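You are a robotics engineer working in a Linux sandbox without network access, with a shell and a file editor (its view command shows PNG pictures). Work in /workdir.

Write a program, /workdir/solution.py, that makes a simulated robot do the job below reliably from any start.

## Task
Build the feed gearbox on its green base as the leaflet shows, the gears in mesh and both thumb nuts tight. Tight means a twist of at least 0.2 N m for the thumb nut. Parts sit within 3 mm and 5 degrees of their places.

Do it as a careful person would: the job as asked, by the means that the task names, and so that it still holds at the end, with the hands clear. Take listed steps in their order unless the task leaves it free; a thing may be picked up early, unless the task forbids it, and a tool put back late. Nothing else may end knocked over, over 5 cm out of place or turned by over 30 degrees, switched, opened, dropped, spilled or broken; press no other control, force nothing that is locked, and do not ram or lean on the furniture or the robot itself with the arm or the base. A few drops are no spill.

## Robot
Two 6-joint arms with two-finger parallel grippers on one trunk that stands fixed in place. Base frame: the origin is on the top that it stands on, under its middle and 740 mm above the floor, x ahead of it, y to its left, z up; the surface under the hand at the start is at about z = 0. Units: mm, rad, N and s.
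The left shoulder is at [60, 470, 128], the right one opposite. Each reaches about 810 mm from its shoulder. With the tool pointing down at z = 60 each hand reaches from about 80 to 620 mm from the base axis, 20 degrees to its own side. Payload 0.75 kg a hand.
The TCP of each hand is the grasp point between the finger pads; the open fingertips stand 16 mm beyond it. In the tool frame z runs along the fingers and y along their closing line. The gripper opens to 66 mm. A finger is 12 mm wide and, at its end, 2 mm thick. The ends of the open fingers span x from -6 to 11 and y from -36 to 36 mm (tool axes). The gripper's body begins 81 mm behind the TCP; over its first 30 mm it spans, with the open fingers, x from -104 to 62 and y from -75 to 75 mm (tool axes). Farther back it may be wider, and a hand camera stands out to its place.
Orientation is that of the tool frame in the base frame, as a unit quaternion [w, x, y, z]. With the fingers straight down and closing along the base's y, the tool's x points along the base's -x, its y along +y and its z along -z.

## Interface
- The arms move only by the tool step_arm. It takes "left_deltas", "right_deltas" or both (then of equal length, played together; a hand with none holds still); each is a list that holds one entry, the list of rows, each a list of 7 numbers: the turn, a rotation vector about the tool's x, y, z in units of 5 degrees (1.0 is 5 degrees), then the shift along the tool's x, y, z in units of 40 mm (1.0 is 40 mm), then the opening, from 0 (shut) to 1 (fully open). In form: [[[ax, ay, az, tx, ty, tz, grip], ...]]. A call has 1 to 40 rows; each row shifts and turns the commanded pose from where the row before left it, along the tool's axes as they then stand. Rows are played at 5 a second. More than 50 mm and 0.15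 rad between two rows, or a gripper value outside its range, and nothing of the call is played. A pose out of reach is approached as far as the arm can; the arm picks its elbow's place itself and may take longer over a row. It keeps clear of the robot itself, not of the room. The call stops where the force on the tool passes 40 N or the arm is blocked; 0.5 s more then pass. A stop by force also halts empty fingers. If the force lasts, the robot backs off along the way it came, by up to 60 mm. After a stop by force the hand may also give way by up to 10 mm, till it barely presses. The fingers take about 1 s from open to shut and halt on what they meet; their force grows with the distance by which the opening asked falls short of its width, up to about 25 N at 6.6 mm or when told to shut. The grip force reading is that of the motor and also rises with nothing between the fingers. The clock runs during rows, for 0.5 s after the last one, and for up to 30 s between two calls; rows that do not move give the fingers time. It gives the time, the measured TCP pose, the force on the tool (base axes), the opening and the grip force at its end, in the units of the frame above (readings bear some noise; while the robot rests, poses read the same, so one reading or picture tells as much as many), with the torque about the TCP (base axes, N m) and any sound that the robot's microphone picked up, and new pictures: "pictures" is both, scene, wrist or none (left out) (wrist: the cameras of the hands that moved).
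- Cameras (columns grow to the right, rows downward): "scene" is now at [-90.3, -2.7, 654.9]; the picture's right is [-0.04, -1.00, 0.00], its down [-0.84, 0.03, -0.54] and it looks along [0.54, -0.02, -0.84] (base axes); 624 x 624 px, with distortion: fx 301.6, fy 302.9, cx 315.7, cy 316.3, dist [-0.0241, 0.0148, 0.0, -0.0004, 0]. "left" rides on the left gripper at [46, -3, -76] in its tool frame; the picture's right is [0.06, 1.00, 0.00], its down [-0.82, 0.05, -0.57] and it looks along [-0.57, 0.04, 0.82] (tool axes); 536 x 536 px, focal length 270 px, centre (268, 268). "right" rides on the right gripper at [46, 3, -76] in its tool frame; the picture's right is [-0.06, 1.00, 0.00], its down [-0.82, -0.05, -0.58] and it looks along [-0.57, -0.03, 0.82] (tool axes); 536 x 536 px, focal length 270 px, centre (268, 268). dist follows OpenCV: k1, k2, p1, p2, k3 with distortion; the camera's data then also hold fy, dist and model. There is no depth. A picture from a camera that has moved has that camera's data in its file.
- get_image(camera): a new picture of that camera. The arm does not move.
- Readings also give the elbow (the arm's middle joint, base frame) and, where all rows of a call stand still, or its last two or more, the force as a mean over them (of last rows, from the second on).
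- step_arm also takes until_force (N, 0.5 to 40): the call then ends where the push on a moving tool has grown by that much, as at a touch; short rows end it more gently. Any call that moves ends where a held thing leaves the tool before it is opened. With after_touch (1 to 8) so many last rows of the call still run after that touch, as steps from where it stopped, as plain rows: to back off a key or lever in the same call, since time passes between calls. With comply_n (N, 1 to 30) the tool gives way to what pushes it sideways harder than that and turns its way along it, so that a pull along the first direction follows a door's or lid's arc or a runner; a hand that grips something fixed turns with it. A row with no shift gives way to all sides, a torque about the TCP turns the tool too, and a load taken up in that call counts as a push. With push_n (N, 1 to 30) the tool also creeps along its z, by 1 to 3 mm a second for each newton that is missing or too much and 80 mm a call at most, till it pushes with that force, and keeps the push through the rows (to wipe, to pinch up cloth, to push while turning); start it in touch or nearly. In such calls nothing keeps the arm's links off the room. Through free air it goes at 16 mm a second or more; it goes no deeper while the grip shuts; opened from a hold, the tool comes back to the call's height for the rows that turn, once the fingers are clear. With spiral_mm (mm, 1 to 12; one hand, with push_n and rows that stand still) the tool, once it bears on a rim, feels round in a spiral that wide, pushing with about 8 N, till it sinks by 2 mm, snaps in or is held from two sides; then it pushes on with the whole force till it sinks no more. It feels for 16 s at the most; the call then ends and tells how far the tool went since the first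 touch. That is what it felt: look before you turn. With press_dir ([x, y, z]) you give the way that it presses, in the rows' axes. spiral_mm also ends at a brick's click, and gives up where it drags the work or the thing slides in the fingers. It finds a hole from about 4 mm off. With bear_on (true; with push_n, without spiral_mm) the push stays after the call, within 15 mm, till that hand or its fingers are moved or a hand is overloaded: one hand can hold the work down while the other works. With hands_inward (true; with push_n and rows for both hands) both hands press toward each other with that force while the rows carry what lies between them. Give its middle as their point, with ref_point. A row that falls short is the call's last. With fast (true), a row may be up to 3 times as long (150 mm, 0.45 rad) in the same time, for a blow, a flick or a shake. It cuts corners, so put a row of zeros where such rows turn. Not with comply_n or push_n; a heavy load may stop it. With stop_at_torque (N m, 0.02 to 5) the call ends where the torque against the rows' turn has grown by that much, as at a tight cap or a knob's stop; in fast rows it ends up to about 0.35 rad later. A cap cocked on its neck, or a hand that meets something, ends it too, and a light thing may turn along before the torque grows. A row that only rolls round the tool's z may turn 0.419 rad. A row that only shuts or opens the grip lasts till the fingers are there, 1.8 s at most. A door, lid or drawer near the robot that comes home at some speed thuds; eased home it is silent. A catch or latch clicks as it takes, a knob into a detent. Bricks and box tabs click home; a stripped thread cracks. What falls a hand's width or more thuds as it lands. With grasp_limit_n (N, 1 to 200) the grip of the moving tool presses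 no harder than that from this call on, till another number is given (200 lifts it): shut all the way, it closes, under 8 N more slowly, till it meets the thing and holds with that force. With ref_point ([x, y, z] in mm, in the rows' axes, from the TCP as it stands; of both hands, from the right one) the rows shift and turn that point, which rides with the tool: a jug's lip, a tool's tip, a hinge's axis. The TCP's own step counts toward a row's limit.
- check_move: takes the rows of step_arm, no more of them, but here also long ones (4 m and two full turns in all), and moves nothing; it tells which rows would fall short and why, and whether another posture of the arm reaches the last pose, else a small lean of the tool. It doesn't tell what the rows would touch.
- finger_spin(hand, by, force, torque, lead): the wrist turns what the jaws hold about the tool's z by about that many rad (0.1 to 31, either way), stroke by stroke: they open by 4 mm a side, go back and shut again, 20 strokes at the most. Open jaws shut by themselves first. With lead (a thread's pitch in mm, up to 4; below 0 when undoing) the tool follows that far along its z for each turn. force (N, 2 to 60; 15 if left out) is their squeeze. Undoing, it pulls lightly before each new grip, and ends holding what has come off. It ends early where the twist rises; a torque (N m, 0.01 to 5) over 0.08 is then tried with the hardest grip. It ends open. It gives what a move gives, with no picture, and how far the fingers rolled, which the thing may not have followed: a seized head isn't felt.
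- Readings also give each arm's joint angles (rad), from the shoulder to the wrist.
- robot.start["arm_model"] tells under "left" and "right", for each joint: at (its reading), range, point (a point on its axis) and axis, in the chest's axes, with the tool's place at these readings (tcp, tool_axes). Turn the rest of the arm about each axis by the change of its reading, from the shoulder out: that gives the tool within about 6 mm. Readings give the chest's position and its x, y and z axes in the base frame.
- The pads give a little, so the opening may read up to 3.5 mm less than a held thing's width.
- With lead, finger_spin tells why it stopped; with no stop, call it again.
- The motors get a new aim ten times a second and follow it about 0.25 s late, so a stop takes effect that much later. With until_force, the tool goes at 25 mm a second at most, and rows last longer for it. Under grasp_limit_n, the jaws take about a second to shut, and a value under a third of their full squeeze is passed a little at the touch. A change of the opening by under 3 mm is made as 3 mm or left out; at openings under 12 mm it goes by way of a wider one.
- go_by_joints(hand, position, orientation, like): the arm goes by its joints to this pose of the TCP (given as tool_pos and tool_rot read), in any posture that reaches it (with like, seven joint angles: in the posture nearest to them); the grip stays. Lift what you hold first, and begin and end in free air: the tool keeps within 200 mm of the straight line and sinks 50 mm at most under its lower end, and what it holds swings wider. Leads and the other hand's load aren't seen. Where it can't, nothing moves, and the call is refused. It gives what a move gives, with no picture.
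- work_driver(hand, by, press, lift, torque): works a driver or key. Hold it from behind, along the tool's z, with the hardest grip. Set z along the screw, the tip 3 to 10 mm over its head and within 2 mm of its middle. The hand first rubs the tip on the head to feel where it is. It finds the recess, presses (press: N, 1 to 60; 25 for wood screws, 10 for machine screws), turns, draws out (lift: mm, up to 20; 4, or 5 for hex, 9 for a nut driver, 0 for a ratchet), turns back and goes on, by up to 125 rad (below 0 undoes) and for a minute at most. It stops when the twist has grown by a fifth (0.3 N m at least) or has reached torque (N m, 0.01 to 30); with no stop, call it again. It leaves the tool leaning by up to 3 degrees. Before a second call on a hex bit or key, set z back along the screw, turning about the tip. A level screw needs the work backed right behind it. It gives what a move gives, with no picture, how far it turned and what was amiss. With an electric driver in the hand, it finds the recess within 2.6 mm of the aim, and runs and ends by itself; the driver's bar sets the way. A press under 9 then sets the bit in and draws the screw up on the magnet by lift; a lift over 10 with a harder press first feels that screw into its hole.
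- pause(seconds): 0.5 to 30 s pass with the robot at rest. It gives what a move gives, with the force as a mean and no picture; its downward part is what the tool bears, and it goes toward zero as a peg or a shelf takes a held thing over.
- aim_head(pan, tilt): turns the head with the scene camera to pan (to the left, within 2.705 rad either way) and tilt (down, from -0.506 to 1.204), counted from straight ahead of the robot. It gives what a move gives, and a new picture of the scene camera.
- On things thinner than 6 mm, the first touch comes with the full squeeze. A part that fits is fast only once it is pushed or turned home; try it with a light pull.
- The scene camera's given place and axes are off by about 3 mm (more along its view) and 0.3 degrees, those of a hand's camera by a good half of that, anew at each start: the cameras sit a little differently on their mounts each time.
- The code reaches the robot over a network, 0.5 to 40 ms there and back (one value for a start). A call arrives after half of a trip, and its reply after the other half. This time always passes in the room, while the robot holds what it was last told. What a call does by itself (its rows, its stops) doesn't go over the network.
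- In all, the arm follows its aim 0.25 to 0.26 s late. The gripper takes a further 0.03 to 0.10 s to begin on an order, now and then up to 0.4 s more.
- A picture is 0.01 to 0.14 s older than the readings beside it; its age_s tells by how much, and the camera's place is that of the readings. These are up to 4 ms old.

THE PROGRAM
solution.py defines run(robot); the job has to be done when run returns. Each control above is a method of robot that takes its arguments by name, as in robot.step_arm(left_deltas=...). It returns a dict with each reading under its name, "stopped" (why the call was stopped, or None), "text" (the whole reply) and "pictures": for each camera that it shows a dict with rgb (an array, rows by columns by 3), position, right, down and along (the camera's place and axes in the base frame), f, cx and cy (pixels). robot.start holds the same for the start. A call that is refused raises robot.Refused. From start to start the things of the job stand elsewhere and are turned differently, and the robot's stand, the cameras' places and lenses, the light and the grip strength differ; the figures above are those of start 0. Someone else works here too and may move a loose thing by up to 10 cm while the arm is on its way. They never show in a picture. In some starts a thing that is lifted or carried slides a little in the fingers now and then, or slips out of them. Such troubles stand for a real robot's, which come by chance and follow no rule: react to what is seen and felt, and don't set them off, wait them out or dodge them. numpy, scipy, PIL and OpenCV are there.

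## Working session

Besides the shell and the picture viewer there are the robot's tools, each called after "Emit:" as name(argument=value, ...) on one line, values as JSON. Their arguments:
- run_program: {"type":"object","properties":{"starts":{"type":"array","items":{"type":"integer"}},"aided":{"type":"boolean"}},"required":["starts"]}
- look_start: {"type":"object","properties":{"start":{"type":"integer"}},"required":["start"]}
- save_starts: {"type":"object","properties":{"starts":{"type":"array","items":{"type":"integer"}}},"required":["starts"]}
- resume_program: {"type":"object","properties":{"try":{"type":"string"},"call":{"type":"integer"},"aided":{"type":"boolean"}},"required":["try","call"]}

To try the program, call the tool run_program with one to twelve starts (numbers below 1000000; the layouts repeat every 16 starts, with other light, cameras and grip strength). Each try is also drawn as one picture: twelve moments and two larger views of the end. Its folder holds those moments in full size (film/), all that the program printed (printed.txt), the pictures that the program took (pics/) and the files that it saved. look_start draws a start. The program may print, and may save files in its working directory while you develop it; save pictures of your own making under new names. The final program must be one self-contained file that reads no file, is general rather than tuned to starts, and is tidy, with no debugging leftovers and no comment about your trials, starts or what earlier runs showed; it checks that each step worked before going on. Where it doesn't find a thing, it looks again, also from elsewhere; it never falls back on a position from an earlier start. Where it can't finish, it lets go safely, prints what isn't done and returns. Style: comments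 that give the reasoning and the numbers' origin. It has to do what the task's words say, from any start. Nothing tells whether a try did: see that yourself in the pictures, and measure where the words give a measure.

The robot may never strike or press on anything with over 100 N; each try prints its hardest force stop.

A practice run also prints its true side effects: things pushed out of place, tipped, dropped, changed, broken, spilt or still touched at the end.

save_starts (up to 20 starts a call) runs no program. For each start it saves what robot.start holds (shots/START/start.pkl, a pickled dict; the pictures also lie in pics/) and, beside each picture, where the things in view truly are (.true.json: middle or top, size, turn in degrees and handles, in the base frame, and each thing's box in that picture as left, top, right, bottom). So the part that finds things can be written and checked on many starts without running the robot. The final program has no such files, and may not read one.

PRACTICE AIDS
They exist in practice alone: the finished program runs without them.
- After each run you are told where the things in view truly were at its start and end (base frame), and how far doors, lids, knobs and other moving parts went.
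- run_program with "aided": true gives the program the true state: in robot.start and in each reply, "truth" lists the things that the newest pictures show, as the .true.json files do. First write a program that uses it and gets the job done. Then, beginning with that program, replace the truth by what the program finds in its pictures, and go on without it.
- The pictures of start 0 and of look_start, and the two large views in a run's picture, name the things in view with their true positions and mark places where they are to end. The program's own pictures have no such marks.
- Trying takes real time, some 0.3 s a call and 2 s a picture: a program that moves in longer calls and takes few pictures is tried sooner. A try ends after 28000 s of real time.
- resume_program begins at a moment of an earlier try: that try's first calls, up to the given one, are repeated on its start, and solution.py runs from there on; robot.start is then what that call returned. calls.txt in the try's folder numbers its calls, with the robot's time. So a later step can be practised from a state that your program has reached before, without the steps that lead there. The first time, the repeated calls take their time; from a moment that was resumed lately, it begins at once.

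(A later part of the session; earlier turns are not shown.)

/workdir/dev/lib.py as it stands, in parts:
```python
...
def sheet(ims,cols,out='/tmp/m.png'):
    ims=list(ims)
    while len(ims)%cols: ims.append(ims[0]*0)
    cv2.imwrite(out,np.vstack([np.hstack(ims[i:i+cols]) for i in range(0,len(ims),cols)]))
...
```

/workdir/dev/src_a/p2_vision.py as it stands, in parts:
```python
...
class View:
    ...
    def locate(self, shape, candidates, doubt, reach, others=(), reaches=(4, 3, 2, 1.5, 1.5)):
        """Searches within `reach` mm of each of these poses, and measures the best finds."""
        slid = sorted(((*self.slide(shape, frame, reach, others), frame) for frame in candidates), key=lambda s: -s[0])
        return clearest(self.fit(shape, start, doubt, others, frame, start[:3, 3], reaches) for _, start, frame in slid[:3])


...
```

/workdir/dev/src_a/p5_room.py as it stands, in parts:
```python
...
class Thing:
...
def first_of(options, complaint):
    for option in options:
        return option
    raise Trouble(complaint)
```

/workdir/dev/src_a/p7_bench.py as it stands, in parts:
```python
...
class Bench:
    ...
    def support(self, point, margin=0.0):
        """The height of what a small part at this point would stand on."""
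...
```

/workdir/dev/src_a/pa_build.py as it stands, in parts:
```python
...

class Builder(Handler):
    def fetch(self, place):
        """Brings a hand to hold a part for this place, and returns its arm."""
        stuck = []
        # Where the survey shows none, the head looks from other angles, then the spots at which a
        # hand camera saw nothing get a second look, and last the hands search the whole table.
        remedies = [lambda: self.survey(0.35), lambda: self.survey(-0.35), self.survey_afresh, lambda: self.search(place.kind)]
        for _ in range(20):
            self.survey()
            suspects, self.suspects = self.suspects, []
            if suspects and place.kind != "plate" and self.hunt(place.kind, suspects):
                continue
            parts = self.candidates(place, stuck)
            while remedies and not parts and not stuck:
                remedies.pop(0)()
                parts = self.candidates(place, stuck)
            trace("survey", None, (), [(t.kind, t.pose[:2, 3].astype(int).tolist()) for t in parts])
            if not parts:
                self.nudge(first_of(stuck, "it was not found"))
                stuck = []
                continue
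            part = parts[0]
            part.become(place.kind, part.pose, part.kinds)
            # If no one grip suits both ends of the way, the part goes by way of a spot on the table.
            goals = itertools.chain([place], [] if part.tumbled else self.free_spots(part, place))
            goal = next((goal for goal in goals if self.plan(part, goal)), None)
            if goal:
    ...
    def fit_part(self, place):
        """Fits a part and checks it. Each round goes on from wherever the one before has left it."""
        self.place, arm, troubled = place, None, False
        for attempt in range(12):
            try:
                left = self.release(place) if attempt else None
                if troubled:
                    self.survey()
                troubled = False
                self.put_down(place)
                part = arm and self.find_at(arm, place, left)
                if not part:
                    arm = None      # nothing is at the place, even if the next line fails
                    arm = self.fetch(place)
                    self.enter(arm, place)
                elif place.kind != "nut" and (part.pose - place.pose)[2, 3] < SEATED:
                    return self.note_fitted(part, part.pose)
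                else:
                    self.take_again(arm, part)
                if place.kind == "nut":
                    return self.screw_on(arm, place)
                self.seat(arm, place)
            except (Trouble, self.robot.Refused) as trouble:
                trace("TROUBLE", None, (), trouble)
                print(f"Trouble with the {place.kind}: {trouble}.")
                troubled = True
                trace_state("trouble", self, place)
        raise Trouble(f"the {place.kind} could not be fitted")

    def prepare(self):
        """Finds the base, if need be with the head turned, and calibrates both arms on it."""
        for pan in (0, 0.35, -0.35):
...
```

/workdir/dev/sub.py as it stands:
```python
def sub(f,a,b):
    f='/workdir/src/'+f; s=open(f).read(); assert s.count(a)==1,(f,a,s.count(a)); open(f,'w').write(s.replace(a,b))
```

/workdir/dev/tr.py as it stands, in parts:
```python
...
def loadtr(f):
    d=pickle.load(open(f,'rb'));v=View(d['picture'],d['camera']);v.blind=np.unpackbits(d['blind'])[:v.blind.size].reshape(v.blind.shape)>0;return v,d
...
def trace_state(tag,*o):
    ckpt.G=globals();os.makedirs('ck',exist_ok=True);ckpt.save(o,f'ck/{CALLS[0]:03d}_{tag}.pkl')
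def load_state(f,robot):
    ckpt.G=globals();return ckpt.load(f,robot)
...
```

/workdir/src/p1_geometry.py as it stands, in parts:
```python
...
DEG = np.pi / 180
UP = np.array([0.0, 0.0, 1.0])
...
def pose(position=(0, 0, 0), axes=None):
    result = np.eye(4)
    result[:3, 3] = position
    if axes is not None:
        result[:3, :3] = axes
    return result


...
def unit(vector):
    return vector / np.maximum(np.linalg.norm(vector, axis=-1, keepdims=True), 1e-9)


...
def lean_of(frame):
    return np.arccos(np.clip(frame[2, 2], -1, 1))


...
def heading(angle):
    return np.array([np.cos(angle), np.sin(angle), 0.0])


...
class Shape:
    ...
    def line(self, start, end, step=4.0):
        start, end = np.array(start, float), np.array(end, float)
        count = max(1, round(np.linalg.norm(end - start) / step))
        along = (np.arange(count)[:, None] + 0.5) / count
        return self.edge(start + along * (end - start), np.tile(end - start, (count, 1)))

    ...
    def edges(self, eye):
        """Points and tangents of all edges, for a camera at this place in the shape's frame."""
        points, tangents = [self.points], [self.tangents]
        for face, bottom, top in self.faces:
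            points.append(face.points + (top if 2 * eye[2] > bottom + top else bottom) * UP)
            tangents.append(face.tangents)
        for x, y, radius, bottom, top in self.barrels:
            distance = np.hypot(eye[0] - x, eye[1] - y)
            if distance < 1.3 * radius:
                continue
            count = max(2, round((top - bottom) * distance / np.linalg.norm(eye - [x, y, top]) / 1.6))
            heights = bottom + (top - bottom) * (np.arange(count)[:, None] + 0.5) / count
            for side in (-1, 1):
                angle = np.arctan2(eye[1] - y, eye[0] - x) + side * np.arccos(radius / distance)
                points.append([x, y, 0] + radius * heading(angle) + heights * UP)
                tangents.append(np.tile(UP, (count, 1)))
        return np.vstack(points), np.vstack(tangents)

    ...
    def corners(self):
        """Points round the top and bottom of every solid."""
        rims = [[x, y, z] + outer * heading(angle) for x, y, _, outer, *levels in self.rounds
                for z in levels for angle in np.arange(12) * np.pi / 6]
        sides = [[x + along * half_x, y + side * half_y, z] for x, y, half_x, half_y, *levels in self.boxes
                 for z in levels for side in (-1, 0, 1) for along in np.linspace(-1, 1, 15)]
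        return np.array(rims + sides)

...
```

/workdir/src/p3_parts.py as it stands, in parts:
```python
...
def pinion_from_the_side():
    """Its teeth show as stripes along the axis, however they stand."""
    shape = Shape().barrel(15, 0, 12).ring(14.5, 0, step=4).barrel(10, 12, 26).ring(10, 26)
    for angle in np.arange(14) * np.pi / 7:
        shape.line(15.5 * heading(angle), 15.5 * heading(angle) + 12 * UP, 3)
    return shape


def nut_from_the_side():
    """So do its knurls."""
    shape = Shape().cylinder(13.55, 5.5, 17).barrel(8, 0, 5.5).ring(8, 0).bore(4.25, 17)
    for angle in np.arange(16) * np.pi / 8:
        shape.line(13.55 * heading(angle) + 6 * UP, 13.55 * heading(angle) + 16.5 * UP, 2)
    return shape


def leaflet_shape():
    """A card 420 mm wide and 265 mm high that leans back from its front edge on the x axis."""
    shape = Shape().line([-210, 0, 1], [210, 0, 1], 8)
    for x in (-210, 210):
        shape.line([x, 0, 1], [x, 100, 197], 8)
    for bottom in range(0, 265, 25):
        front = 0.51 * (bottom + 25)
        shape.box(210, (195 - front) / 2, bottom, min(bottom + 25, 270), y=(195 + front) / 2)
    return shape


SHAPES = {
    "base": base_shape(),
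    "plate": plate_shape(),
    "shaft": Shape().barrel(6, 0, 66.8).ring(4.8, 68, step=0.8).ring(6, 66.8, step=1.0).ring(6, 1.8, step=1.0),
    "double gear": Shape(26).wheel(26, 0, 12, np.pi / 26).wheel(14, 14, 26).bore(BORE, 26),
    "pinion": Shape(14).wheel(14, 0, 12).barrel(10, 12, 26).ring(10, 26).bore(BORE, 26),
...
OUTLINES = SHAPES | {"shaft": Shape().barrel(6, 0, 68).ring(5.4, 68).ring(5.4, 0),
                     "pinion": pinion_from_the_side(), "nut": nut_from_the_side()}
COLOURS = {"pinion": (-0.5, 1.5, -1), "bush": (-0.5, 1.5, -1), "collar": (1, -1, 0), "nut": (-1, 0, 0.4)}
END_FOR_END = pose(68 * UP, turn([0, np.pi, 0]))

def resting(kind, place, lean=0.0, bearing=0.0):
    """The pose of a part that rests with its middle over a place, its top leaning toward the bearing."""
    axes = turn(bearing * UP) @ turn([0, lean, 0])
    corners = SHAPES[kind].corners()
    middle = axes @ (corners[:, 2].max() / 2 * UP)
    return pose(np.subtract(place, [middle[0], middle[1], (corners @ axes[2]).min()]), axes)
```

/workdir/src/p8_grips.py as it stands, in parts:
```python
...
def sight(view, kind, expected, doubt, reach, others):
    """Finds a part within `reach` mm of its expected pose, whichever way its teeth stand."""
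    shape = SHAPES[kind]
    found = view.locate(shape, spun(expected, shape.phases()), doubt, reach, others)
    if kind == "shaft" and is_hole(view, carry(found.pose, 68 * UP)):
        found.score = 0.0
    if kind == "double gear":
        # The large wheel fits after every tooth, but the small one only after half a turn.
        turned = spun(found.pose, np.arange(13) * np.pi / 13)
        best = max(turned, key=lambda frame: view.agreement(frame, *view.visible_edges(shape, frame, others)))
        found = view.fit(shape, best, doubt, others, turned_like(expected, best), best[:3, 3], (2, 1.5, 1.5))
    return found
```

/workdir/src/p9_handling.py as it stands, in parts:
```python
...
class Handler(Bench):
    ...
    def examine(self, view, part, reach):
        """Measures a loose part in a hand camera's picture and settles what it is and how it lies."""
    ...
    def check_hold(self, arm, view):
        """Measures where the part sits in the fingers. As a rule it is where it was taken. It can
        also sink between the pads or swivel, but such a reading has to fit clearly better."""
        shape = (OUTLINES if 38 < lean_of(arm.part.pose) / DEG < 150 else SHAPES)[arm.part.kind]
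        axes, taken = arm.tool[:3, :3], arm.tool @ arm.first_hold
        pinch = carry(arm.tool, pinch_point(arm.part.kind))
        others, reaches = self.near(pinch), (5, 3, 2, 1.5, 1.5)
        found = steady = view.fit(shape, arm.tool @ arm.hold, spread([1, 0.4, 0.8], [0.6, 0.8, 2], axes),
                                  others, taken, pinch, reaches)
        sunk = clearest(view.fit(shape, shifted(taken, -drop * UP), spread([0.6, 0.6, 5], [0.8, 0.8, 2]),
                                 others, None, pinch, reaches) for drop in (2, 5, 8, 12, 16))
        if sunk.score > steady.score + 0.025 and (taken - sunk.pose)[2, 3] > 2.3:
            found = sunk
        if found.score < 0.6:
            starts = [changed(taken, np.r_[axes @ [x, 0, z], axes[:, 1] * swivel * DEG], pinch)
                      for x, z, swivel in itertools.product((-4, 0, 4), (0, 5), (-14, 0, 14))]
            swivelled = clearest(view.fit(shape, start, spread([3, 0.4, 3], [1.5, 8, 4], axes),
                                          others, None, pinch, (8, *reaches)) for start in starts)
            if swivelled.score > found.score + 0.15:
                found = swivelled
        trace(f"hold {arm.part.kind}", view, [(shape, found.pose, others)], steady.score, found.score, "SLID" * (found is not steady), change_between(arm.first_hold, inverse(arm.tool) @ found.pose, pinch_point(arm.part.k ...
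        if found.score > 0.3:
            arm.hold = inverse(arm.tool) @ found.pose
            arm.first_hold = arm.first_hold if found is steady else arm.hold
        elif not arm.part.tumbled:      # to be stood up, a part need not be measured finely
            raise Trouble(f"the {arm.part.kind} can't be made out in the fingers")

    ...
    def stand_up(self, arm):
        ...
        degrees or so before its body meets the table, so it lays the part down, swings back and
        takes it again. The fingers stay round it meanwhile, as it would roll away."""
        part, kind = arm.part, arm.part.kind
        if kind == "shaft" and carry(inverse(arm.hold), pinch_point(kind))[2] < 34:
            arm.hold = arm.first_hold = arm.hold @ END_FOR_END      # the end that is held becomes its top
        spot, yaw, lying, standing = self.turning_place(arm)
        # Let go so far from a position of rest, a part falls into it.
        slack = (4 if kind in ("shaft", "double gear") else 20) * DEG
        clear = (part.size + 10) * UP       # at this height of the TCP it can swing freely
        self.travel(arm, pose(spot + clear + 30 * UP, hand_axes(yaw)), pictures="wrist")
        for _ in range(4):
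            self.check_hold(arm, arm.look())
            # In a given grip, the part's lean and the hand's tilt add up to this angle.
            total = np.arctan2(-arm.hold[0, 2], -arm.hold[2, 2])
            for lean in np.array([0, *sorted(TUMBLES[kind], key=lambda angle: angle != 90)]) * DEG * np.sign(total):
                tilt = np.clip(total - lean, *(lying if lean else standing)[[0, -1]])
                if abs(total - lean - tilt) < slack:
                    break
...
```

```bash
cd /workdir; cat > /tmp/e.py <<'E'
exec(open('/workdir/dev/sub.py').read())
sub('p9_handling.py','''        clear = (part.size + 10) * UP       # at this height of the TCP it can swing freely
''','''        # With the TCP at this height, the part swings 15 mm clear of the table.
        clear = (np.linalg.norm(part.shape.corners() - TURNING_GRIPS[kind][1] * UP, axis=1).max() + 25) * UP
''')
sub('pa_build.py','''        self.place, arm, troubled = place, None, False
''','''        self.place, arm, troubled, searches = place, None, False, 0
''')
sub('pa_build.py','''                trace_state("trouble", self, place)
''','''                trace_state("trouble", self, place)
                searches += str(trouble) == NOT_FOUND
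                if searches == 2:   # the whole table has been gone over twice
                    break
''')
sub('pa_build.py','first_of(stuck, "it was not found")','first_of(stuck, NOT_FOUND)')
sub('pa_build.py','''

class Builder(Handler):''','''NOT_FOUND = "it was not found"


class Builder(Handler):''')
E
python3 /tmp/e.py; cat dev/ckpt.py | head -40; cat > /tmp/t1.py <<'E'
for f in('lib','aid','tr'): exec(open(f'/workdir/dev/{f}.py').read())
SAVE=False
def trace(tag,v=None,i=(),*vals): print(tag,*[round(x,2) if isinstance(x,(float,np.floating)) else x for x in vals])
b=load_state('runs/043_start1007/ck/080_trouble.pkl',None)[0]
b.fallen['double gear']=np.zeros(3)
for a in b.arms: a.part=None
b.loose=[]
for n,xy in [(74,(246,39)),(79,(230,50)),(71,(274,55)),(76,(262,-258)),(56,(312,-147))]:
    v,p=loadtr(f'runs/043_start1007/tr/{n:03d}.pkl');t=time.time()
    part=Thing('double gear',pose([*xy,b.support(np.r_[xy,0])]),('double gear','output gear'))
    b.examine(v,part,16 if n in(74,76,56) else 32);print('->',part.kind,part.middle,lean_of(part.pose)/DEG,time.time()-t);b.loose=[];b.identified=[]
E
python3 /tmp/t1.py
```

```text
import pickle
G={}
def mk(n): return G[n].__new__(G[n])
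class P(pickle.Pickler):
    def persistent_id(s,o):
        n=type(o).__name__
        if n=='Spy': return 'robot'
        if n=='Shape':
            for k,v in G['SHAPES'].items():
                if v is o: return k
    def reducer_override(s,o):
        n=type(o).__name__
        if not isinstance(o,type) and G.get(n) is type(o):
            d=dict(o.__dict__)
            if 'reply' in d: d['reply']={k:v for k,v in d['reply'].items() if k!='pictures'}
            return mk,(n,),d
        return NotImplemented
def save(o,f): P(open(f,'wb')).dump(o)
def load(f,robot):
    u=pickle.Unpickler(open(f,'rb'));u.persistent_load=lambda k:robot if k=='robot' else G['SHAPES'][k];return u.load()
ways [(5, 0.28, 220), (82, np.float64(0.26), 219), (94, 0.0, 193), (94, 0.0, 192), (167, np.float64(0.94), 162), (168, 0.0, 162), (170, 0.0, 162), (162, np.float64(0.94), 163), (128, 0.0, 183), (128, 0.0, 179)]
examine double gear double gear 0.94 162 output gear 0.94 163 [242.2   38.4   29.42] 166.92 
-> double gear [239.26  38.52  16.76] 166.91799242800607 2.1076014041900635
ways [(12, 0.35, 246), (82, np.float64(0.57), 182), (99, 0.0, 279), (99, 0.0, 278), (166, np.float64(0.81), 164), (170, 0.0, 196), (175, 0.0, 196), (128, np.float64(0.4), 196), (129, np.float64(0.45), 133), (128, 0.0, 134)]
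examine double gear double gear 0.81 164 output gear 0.82 162 [242.76  38.92  29.27] 166.29 
-> double gear [239.68  38.83  16.64] 166.29489392312632 2.229224681854248
ways [(0, 0.11, 280), (78, np.float64(0.0), 156), (79, np.float64(0.67), 225), (179, np.float64(0.0), 61), (175, np.float64(0.11), 196), (138, np.float64(0.0), 191), (138, np.float64(0.27), 196)]
examine double gear double gear 0.67 225 output gear 0.08 196 [288.21  63.74  45.16] 79.04 
-> double gear [300.92  62.62  47.63] 79.04035285999102 1.507324457168579
ways [(0, 0.42, 280), (91, np.float64(0.19), 242), (180, np.float64(0.0), 196), (142, np.float64(0.0), 196)]
examine output gear double gear 0.42 280 output gear 0.77 196 [ 269.4  -263.71   -2.06] 0.13 
-> output gear [ 269.41 -263.7     3.94] 0.13139830833786711 0.4959404468536377
ways [(0, 0.83, 280), (96, np.float64(0.23), 256), (175, np.float64(0.25), 196), (136, np.float64(0.28), 194)]
examine double gear double gear 0.83 280 output gear 0.76 196 [ 316.57 -149.08   -1.63] 0.04 
-> double gear [ 316.58 -149.09   11.37] 0.04416727393814036 0.4846682548522949
```

```bash
cd /workdir; cat > /tmp/e.py <<'E'
exec(open('/workdir/dev/sub.py').read())
sub('p1_geometry.py','''            points.append(face.points + (top if 2 * eye[2] > bottom + top else bottom) * UP)
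            tangents.append(face.tangents)
''','''            level = (top if 2 * eye[2] > bottom + top else bottom) * UP
            # Seen edge-on, a face would agree with any straight line, so then fewer of its points count.
            every = max(1, round(0.5 / max(abs(unit(eye - level)[2]), 0.05)))
            points.append(face.points[::every] + level)
            tangents.append(face.tangents[::every])
''')
sub('p3_parts.py','''def leaflet_shape():''','''def gear_from_the_side(gear):
    shape = copy.deepcopy(gear)
    for angle in (np.arange(26) + 0.5) * np.pi / 13:
        shape.line(27.9 * heading(angle), 27.9 * heading(angle) + 12 * UP, 2)
    return shape


def leaflet_shape():''')
sub('p3_parts.py','''                     "pinion": pinion_from_the_side(), "nut": nut_from_the_side()}
''','''                     "pinion": pinion_from_the_side(), "nut": nut_from_the_side(),
                     **{kind: gear_from_the_side(SHAPES[kind]) for kind in ("double gear", "output gear")}}
''')
sub('p3_parts.py','''def resting(kind''','''def looks_of(kind, frame):
    """The shape whose edges a part in this pose shows to a camera above it."""
    return (OUTLINES if 38 < lean_of(frame) / DEG < 150 else SHAPES)[kind]


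def resting(kind''')
sub('p8_grips.py','''    shape = SHAPES[kind]
    found = view.locate(''','''    shape = looks_of(kind, expected)
    found = view.locate(''')
sub('p9_handling.py','''        shape = (OUTLINES if 38 < lean_of(arm.part.pose) / DEG < 150 else SHAPES)[arm.part.kind]
''','''        shape = looks_of(arm.part.kind, arm.part.pose)
''')
E
python3 /tmp/e.py; python3 /tmp/t1.py; dev/mkres.sh 043_start1007 080_trouble 0 5; sed -n 78,82p runs/043_start1007/calls.txt
```

```text
ways [(5, 0.28, 220), (93, np.float64(0.34), 138), (87, np.float64(0.2), 163), (91, 0.0, 132), (167, np.float64(0.94), 162), (168, 0.0, 162), (170, 0.0, 162), (165, np.float64(0.94), 162), (130, 0.0, 303), (129, 0.0, 284)]
examine double gear double gear 0.94 162 output gear 0.94 163 [242.2   38.4   29.42] 166.92 
-> double gear [239.26  38.52  16.76] 166.91799242800607 2.1944260597229004
ways [(12, 0.35, 246), (86, np.float64(0.0), 161), (82, 0.0, 169), (95, 0.0, 295), (166, np.float64(0.81), 164), (170, 0.0, 196), (175, 0.0, 196), (128, np.float64(0.26), 278), (133, 0.0, 335), (133, 0.0, 335)]
examine double gear double gear 0.81 164 output gear 0.82 162 [242.76  38.92  29.27] 166.29 
-> double gear [239.68  38.83  16.64] 166.29489392312632 2.403635025024414
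ways [(0, 0.11, 280), (91, np.float64(0.0), 137), (89, np.float64(0.4), 166), (179, np.float64(0.0), 61), (175, np.float64(0.11), 196), (122, np.float64(0.0), 212), (136, np.float64(0.15), 329)]
examine double gear double gear 0.4 166 output gear 0.08 196 [257.    73.03  46.13] 89.24 
-> double gear [274.  55.  33.] 0.0 1.6367015838623047
ways [(0, 0.42, 280), (91, np.float64(0.15), 130), (180, np.float64(0.0), 196), (132, np.float64(0.19), 327)]
examine output gear double gear 0.42 280 output gear 0.77 196 [ 269.4  -263.71   -2.06] 0.13 
-> output gear [ 269.41 -263.7     3.94] 0.13139830833786711 0.5458416938781738
ways [(0, 0.83, 280), (87, np.float64(0.19), 160), (175, np.float64(0.25), 196), (138, np.float64(0.21), 337)]
examine double gear double gear 0.83 280 output gear 0.76 196 [ 316.57 -149.08   -1.63] 0.04 
-> double gear [ 316.58 -149.09   11.37] 0.04416727393814036 0.5326581001281738
78 213.4 s step_arm
79 215.7 s step_arm
80 217.5 s step_arm
81 218.8 s step_arm
82 220.8 s step_arm
```

Emit:
resume_program(try="043_start1007", call=80, aided=true)

```text
start 1007: the program ran to its end; ended at 724 s after 206 calls; force stops 0; side effects: none; picture: runs/044_start1007/film.png
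truly, at the start (base frame, mm): gear shaft middle [322.0, 316.0, 38.0], turned -121.0 degrees; flanged bush middle [267.0, 349.0, 30.0], turned -121.0 degrees; gear shaft middle [293.0, 268.0, 38.0], turned -121.0 degrees; flanged bush middle [238.0, 301.0, 30.0], turned -121.0 degrees; gear shaft middle [264.0, 220.0, 38.0], turned -121.0 degrees; flanged bush middle [209.0, 253.0, 30.0], turned -121.0 degrees; small pinion middle [367.0, 73.0, 13.0], turned -164.0 degrees; double gear middle [322.0, -144.0, 13.0], turned -171.0 degrees; spacer collar middle [236.0, -395.0, 7.0], turned -151.0 degrees; output gear middle [276.0, -258.0, 6.0], turned 160.0 degrees; bearing plate middle [285.0, 41.0, 25.0], turned -91.0 degrees; thumb nut middle [179.0, -195.0, 19.0], turned 95.0 degrees; thumb nut middle [109.0, -140.0, 19.0], turned -8.0 degrees; leaflet middle [527.0, 29.0, 133.0], turned -86.0 degrees; plate rest middle [285.0, 41.0, 10.0], turned -91.0 degrees; shaft board middle [266.0, 285.0, 10.0], turned -121.0 degrees
truly, at the end (base frame, mm): gear shaft middle [180.0, 10.0, 40.0], turned -175.0 degrees; flanged bush middle [267.0, 349.0, 30.0], turned -122.0 degrees; gear shaft middle [180.0, 90.0, 40.0], turned -155.0 degrees; flanged bush middle [238.0, 302.0, 30.0], turned -122.0 degrees; gear shaft middle [180.0, 50.0, 40.0], turned -154.0 degrees; flanged bush middle [209.0, 254.0, 30.0], turned -122.0 degrees; small pinion middle [180.0, 90.0, 35.0], turned 119.0 degrees; double gear middle [180.0, 50.0, 35.0], turned -64.0 degrees; spacer collar middle [236.0, -395.0, 7.0], turned -151.0 degrees; output gear middle [276.0, -258.0, 6.0], turned 160.0 degrees; bearing plate middle [310.0, 40.0, 25.0], turned -95.0 degrees; thumb nut middle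 [179.0, -195.0, 19.0], turned 95.0 degrees; thumb nut middle [109.0, -140.0, 19.0], turned -8.0 degrees; shaft board middle [265.0, 285.0, 10.0], turned -122.0 degrees; gear board middle [128.0, -219.0, 5.0], turned -92.0 degrees
Trouble with the pinion: it slipped out of the fingers.
```

```bash
cd /workdir; sed 's/np.float64//g; s/  */ /g' runs/044_start1007/trace.txt | grep -v "^... c[0-9]* \(ways\|sink\|register\)" | cut -c1-170 | head -70
```

```text
001 c84 suspects [[316, -149, -1], [318, -61, 0], [278, -63, 0], [330, 135, 0], [272, 17, 20], [180, 47, 22]]
003 c85 hunt double gear [ 316.17 -149.04 11.48] 0.07 318 [ 334.63 -163.16 19.77] 130.66 T[-92, 206, -4] tilt 166
005 c85 hunt double gear [278.27 -63.7 13. ] 0.64 65 [294.54 -45.03 30.32] 86.20 T[-52, 88, -14] tilt 166
007 c86 hunt double gear [318.09 -61.71 13. ] 0.37 173 [301.86 -48.41 51.17] 85.46 T[-59, 91, -35] tilt 166
009 c88 hunt double gear [330.03 135.37 13. ] 0.40 132 [308.47 116.41 31.96] 86.21 T[-65, -73, -16] tilt 166
011 c89 hunt double gear [272.54 17.36 33. ] 0.39 168 [267.36 13.21 50.81] 87.48 T[-24, 30, -35] tilt 166
013 c90 hunt double gear [180.93 47.4 35. ] 0.07 301 [183.96 32.34 44.87] 128.24 T[59, 11, -29] tilt 166
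014 c90 survey [('double gear', [246, 39]), ('output gear', [266, -261])]
016 c91 examine double gear double gear 0.94 196 output gear 0.94 196 [242.29 38.42 29.18] 166.33 T[4, 5, -1] tilt 166
018 c93 examine double gear double gear 0.88 196 [242.44 38.89 29.03] 166.69 T[4, 4, 0] tilt 166
019 c96 closed 55.50 [ 0.47 -0.06 0.43]
020 c97 hold double gear 0.75 0.75 [-0.52 -0.01 0.4 0.18 -0.2 0.13] 55.50 T[4, 4, 0] tilt 166
021 c98 hold double gear 0.84 0.84 [-0.42 -0.05 0.3 0.17 -0.19 0.15] 55.50 T[2, 7, 0] tilt 166
022 c101 laid -166.49 -180.00 13.51 [-45. 50.] [-40. 40.] [450. 350. 0.] 0.52 [0.35 0.54 0.2 ] T[2, 7, 0] tilt 179
023 c103 caged 0.49 179.13 T[-2, 3, 2] tilt 179
024 c108 closed 54.80 [-1.05 0.01 0.07]
025 c109 hold double gear 0.39 0.56 SLID [-1.21 0. 4.38 -0. 14.66 0.66] 54.80 T[-4, 2, 4] tilt 180
026 c112 laid -121.37 -90.00 -31.37 [-45. 50.] [-40. 40.] [450. 350. 0.] 0.52 [ 0.77 -0.45 2.06] T[4, 8, 6] tilt 105
027 c114 caged 0.25 89.25 T[0, 11, 7] tilt 105
028 c118 survey [('double gear', [460, 356]), ('double gear', [415, 320]), ('output gear', [266, -261])]
030 c119 examine double gear double gear 0.11 105 [451.98 325.34 27.94] 90.08 T[4, 20, 6] tilt 105
031 c121 survey [('double gear', [425, 328]), ('output gear', [266, -261])]
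033 c122 examine double gear double gear 0.94 196 output gear 0.28 196 [419.43 323.75 25.91] 179.38 T[34, 34, 21] tilt 105
035 c123 examine double gear double gear 0.95 196 [419.54 323.9 25.95] 179.31 T[33, 34, 21] tilt 105
036 c127 closed 55.50 [ 0.59 -0.18 1.36]
037 c128 hold double gear 0.92 0.92 [ 0.2 -0.08 -0.02 0.07 -0.67 -0.23] 55.50 T[3, 7, 0] tilt 179
038 c129 hold double gear 0.91 0.91 [ 0.22 -0.08 -0.02 0.17 -0.69 -0.2 ] 55.50 T[2, 7, 0] tilt 180
039 c133 laid 179.00 180.00 -1.00 [-40. 55.] [-30. 50.] [450. 350. 0.] 3.67 [-0.7 0.02 -0.09] T[2, 7, 0] tilt 179
040 c135 caged 0.96 179.80 T[2, 6, 1] tilt 179
041 c138 closed 55.50 [ 1.14 -0.53 -0.98]
042 c139 hold double gear 0.95 0.95 [-0.04 -0.1 -0.04 -0.06 0.01 -0.05] 55.50 T[3, 6, 1] tilt 180
043 c142 laid 147.10 90.00 55.00 [-40. 55.] [-30. 50.] [450. 350. 0.] 3.67 [-0.5 -0.78 -1.2 ] T[3, 8, 0] tilt 92
044 c144 caged 0.45 87.62 T[-5, 16, 4] tilt 90
045 c147 closed 54.80 [0.64 0.66 0.36]
046 c148 hold double gear 0.24 0.37 SLID [-5.39 -0.12 8.33 0. 0.7 -0.41] 54.80 T[1, 5, 13] tilt 90
047 c151 laid -125.20 -90.00 -35.20 [-40. 55.] [-30. 50.] [450. 350. 0.] 3.67 [-0.16 0.72 3.36] T[2, 6, 10] tilt 87
048 c153 caged 0.33 177.86 T[-45, -17, -7] tilt 180
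049 c157 survey [('double gear', [438, 342]), ('double gear', [262, -258])]
051 c158 examine double gear double gear 0.15 166 [434.65 367.03 28.62] 90.38 T[-32, 68, -16] tilt 180
052 c160 survey [('double gear', [407, 433]), ('output gear', [266, -261])]
054 c161 examine double gear double gear 0.94 196 output gear 0.59 196 [400.82 427.46 24.91] 179.87 T[1, 8, 1] tilt 180
056 c162 examine double gear double gear 0.92 196 [400.63 427.75 25.65] 179.62 T[1, 7, 0] tilt 180
057 c166 closed 55.50 [-0.67 -0.17 -0.32]
058 c167 hold double gear 0.87 0.87 [-0.73 -0.07 -0.03 0.32 -0.31 0. ] 55.50 T[2, 7, 0] tilt 179
059 c168 hold double gear 0.89 0.89 [-0.82 -0.04 0.04 0.53 -0.04 0.18] 55.50 T[2, 2, 2] tilt 179
060 c171 laid 179.70 180.00 -0.30 [-45. 45.] [-40. 40.] [100. 225. 0.] 4.19 [0.38 0.75 1.81] T[1, 2, 0] tilt 180
061 c173 caged 0.96 179.46 T[0, 1, 1] tilt 180
062 c176 closed 55.50 [ 0.83 0.21 -0.84]
063 c177 hold double gear 0.95 0.95 [-0.03 -0.03 0.18 0. 0.34 0.02] 55.50 T[1, 1, 1] tilt 180
064 c180 laid 137.61 90.00 45.00 [-45. 45.] [-40. 40.] [100. 225. 0.] 4.19 [-0.55 1.06 0.98] T[3, 3, 0] tilt 92
065 c182 caged 0.41 96.05 T[-2, 0, 0] tilt 90
066 c186 closed 55.10 [ 0.25 -1.05 0.21]
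067 c187 hold double gear 0.35 0.39 SLID [-3.26 0.27 2.98 0.37 -0.26 -0.12] 55.10 T[0, -1, 4] tilt 90
068 c190 laid 50.59 90.00 -39.41 [-45. 45.] [-40. 40.] [100. 225. 0.] 4.19 [-0.35 0.3 2.02] T[1, 0, 3] tilt 84
069 c192 caged 0.13 90.01 T[-19, -33, -15] tilt 180
070 c196 survey [('double gear', [106, 235]), ('double gear', [79, 183]), ('output gear', [268, -261])]
072 c197 examine double gear double gear 0.19 154 [103.93 197.71 27.93] 94.09 T[-15, -22, -14] tilt 180
073 c199 survey [('double gear', [79, 185]), ('output gear', [266, -261])]
075 c200 examine double gear double gear 0.94 196 output gear 0.70 196 [ 79.41 183.82 23.92] 179.59 T[2, 2, 2] tilt 180
077 c201 examine double gear double gear 0.93 196 [ 79.37 184.33 24.46] 179.27 T[1, 2, 2] tilt 180
078 c204 closed 55.50 [-0.23 -0.16 0.06]
079 c205 hold double gear 0.90 0.90 [ 0.13 -0.04 0.01 -0. -0.55 -0.01] 55.50 T[2, 2, 1] tilt 180
080 c206 hold double gear 0.86 0.86 [-0.07 -0.1 0.23 0.18 -0.44 -0.1 ] 55.50 T[2, 2, 2] tilt 179
081 c209 laid 179.32 180.00 -0.68 [-35. 60.] [-25. 50.] [100. 225. 0.] 0.52 [-0.14 -0.96 1.02] T[1, 2, 1] tilt 179
082 c211 caged 0.96 178.85 T[2, 2, 2] tilt 180
083 c214 closed 55.50 [-0.2 0.58 0.77]
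084 c215 hold double gear 0.95 0.95 [ 0.07 -0.04 0.21 -0.24 0.16 -0.09] 55.50 T[3, 2, 2] tilt 179
085 c218 laid 151.29 90.00 60.00 [-35. 60.] [-25. 50.] [100. 225. 0.] 0.52 [-0.36 -0.27 0.39] T[0, 1, 0] tilt 92
086 c220 caged 0.61 88.75 T[3, 2, 1] tilt 90
087 c223 closed 55.50 [0.21 0.26 0.28]
```

```bash
cd /workdir; cat > /tmp/v2.py <<'E'
for f in('lib','aid','tr'): exec(open(f'/workdir/dev/{f}.py').read())
ims=[]
for a in sys.argv[2:]:
    im=cv2.imread(f'/workdir/runs/{sys.argv[1]}/tr/{int(a):03d}.jpg');ims.append(cv2.resize(im[150:1000,110:960],(520,520),interpolation=cv2.INTER_AREA))
sheet(ims,3)
E
python3 /tmp/v2.py 044_start1007 23 27 44 65 67 86;  sed 's/np.float64//g; s/  */ /g' runs/044_start1007/trace.txt | grep -v "^... c[0-9]* \(ways\|sink\|register\)" | cut -c1-170 | sed -n 71,85p
```

```text
088 c224 hold double gear 0.60 0.60 [-0.06 0.58 -0.28 -1.08 0.15 -1.42] 55.50 T[4, 1, 0] tilt 90
089 c227 laid 53.75 0.00 50.00 [-35. 60.] [-25. 50.] [100. 225. 0.] 0.52 [-0.28 -0.14 -0.39] T[1, 0, 2] tilt 5
090 c232 survey [('double gear', [100, 225]), ('double gear', [262, -258])]
092 c233 examine double gear double gear 0.81 280 [ 98.95 222.59 -1.63] 0.12 T[2, 2, 2] tilt 0
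094 c234 examine double gear double gear 0.81 280 [ 99.39 223.21 -1.67] 0.33 T[2, 2, 2] tilt 0
095 c237 closed 31.10 [-0.26 -0.04 0.4 ]
096 c238 hold double gear 0.72 0.72 [ 0.56 0.07 -0.22 0.38 -0.21 0. ] 31.10 T[2, 2, 1] tilt 1
097 c239 hold double gear 0.72 0.72 [ 0.47 -0.03 0.11 -0.04 -0.68 0.11] 31.10 T[4, 3, 1] tilt 1
099 c240 hold double gear 0.72 0.72 [ 0.45 -0. 0.14 -0.04 -0.42 0.13] 31.10 T[3, 3, 1] tilt 1
101 c246 above [ 1.62 -0.74 54.86] 0.13 [ 2.1 -7.4 -3.2]
107 c252 released 0.85 207 [ 0.94 -0.21 -0.5 ] T[4, 4, 0] tilt 0
108 c254 survey [('pinion', [357, 67])]
110 c255 examine pinion pinion 0.80 144 bush 0.47 159 [363.42 67.26 0.17] 0.71 T[4, 6, 0] tilt 0
111 c256 examine pinion pinion 0.77 146 [363.49 67.07 -0.08] 0.76 T[4, 6, 0] tilt 0
112 c260 closed 18.90 [-0.65 1.26 -1.42]
```

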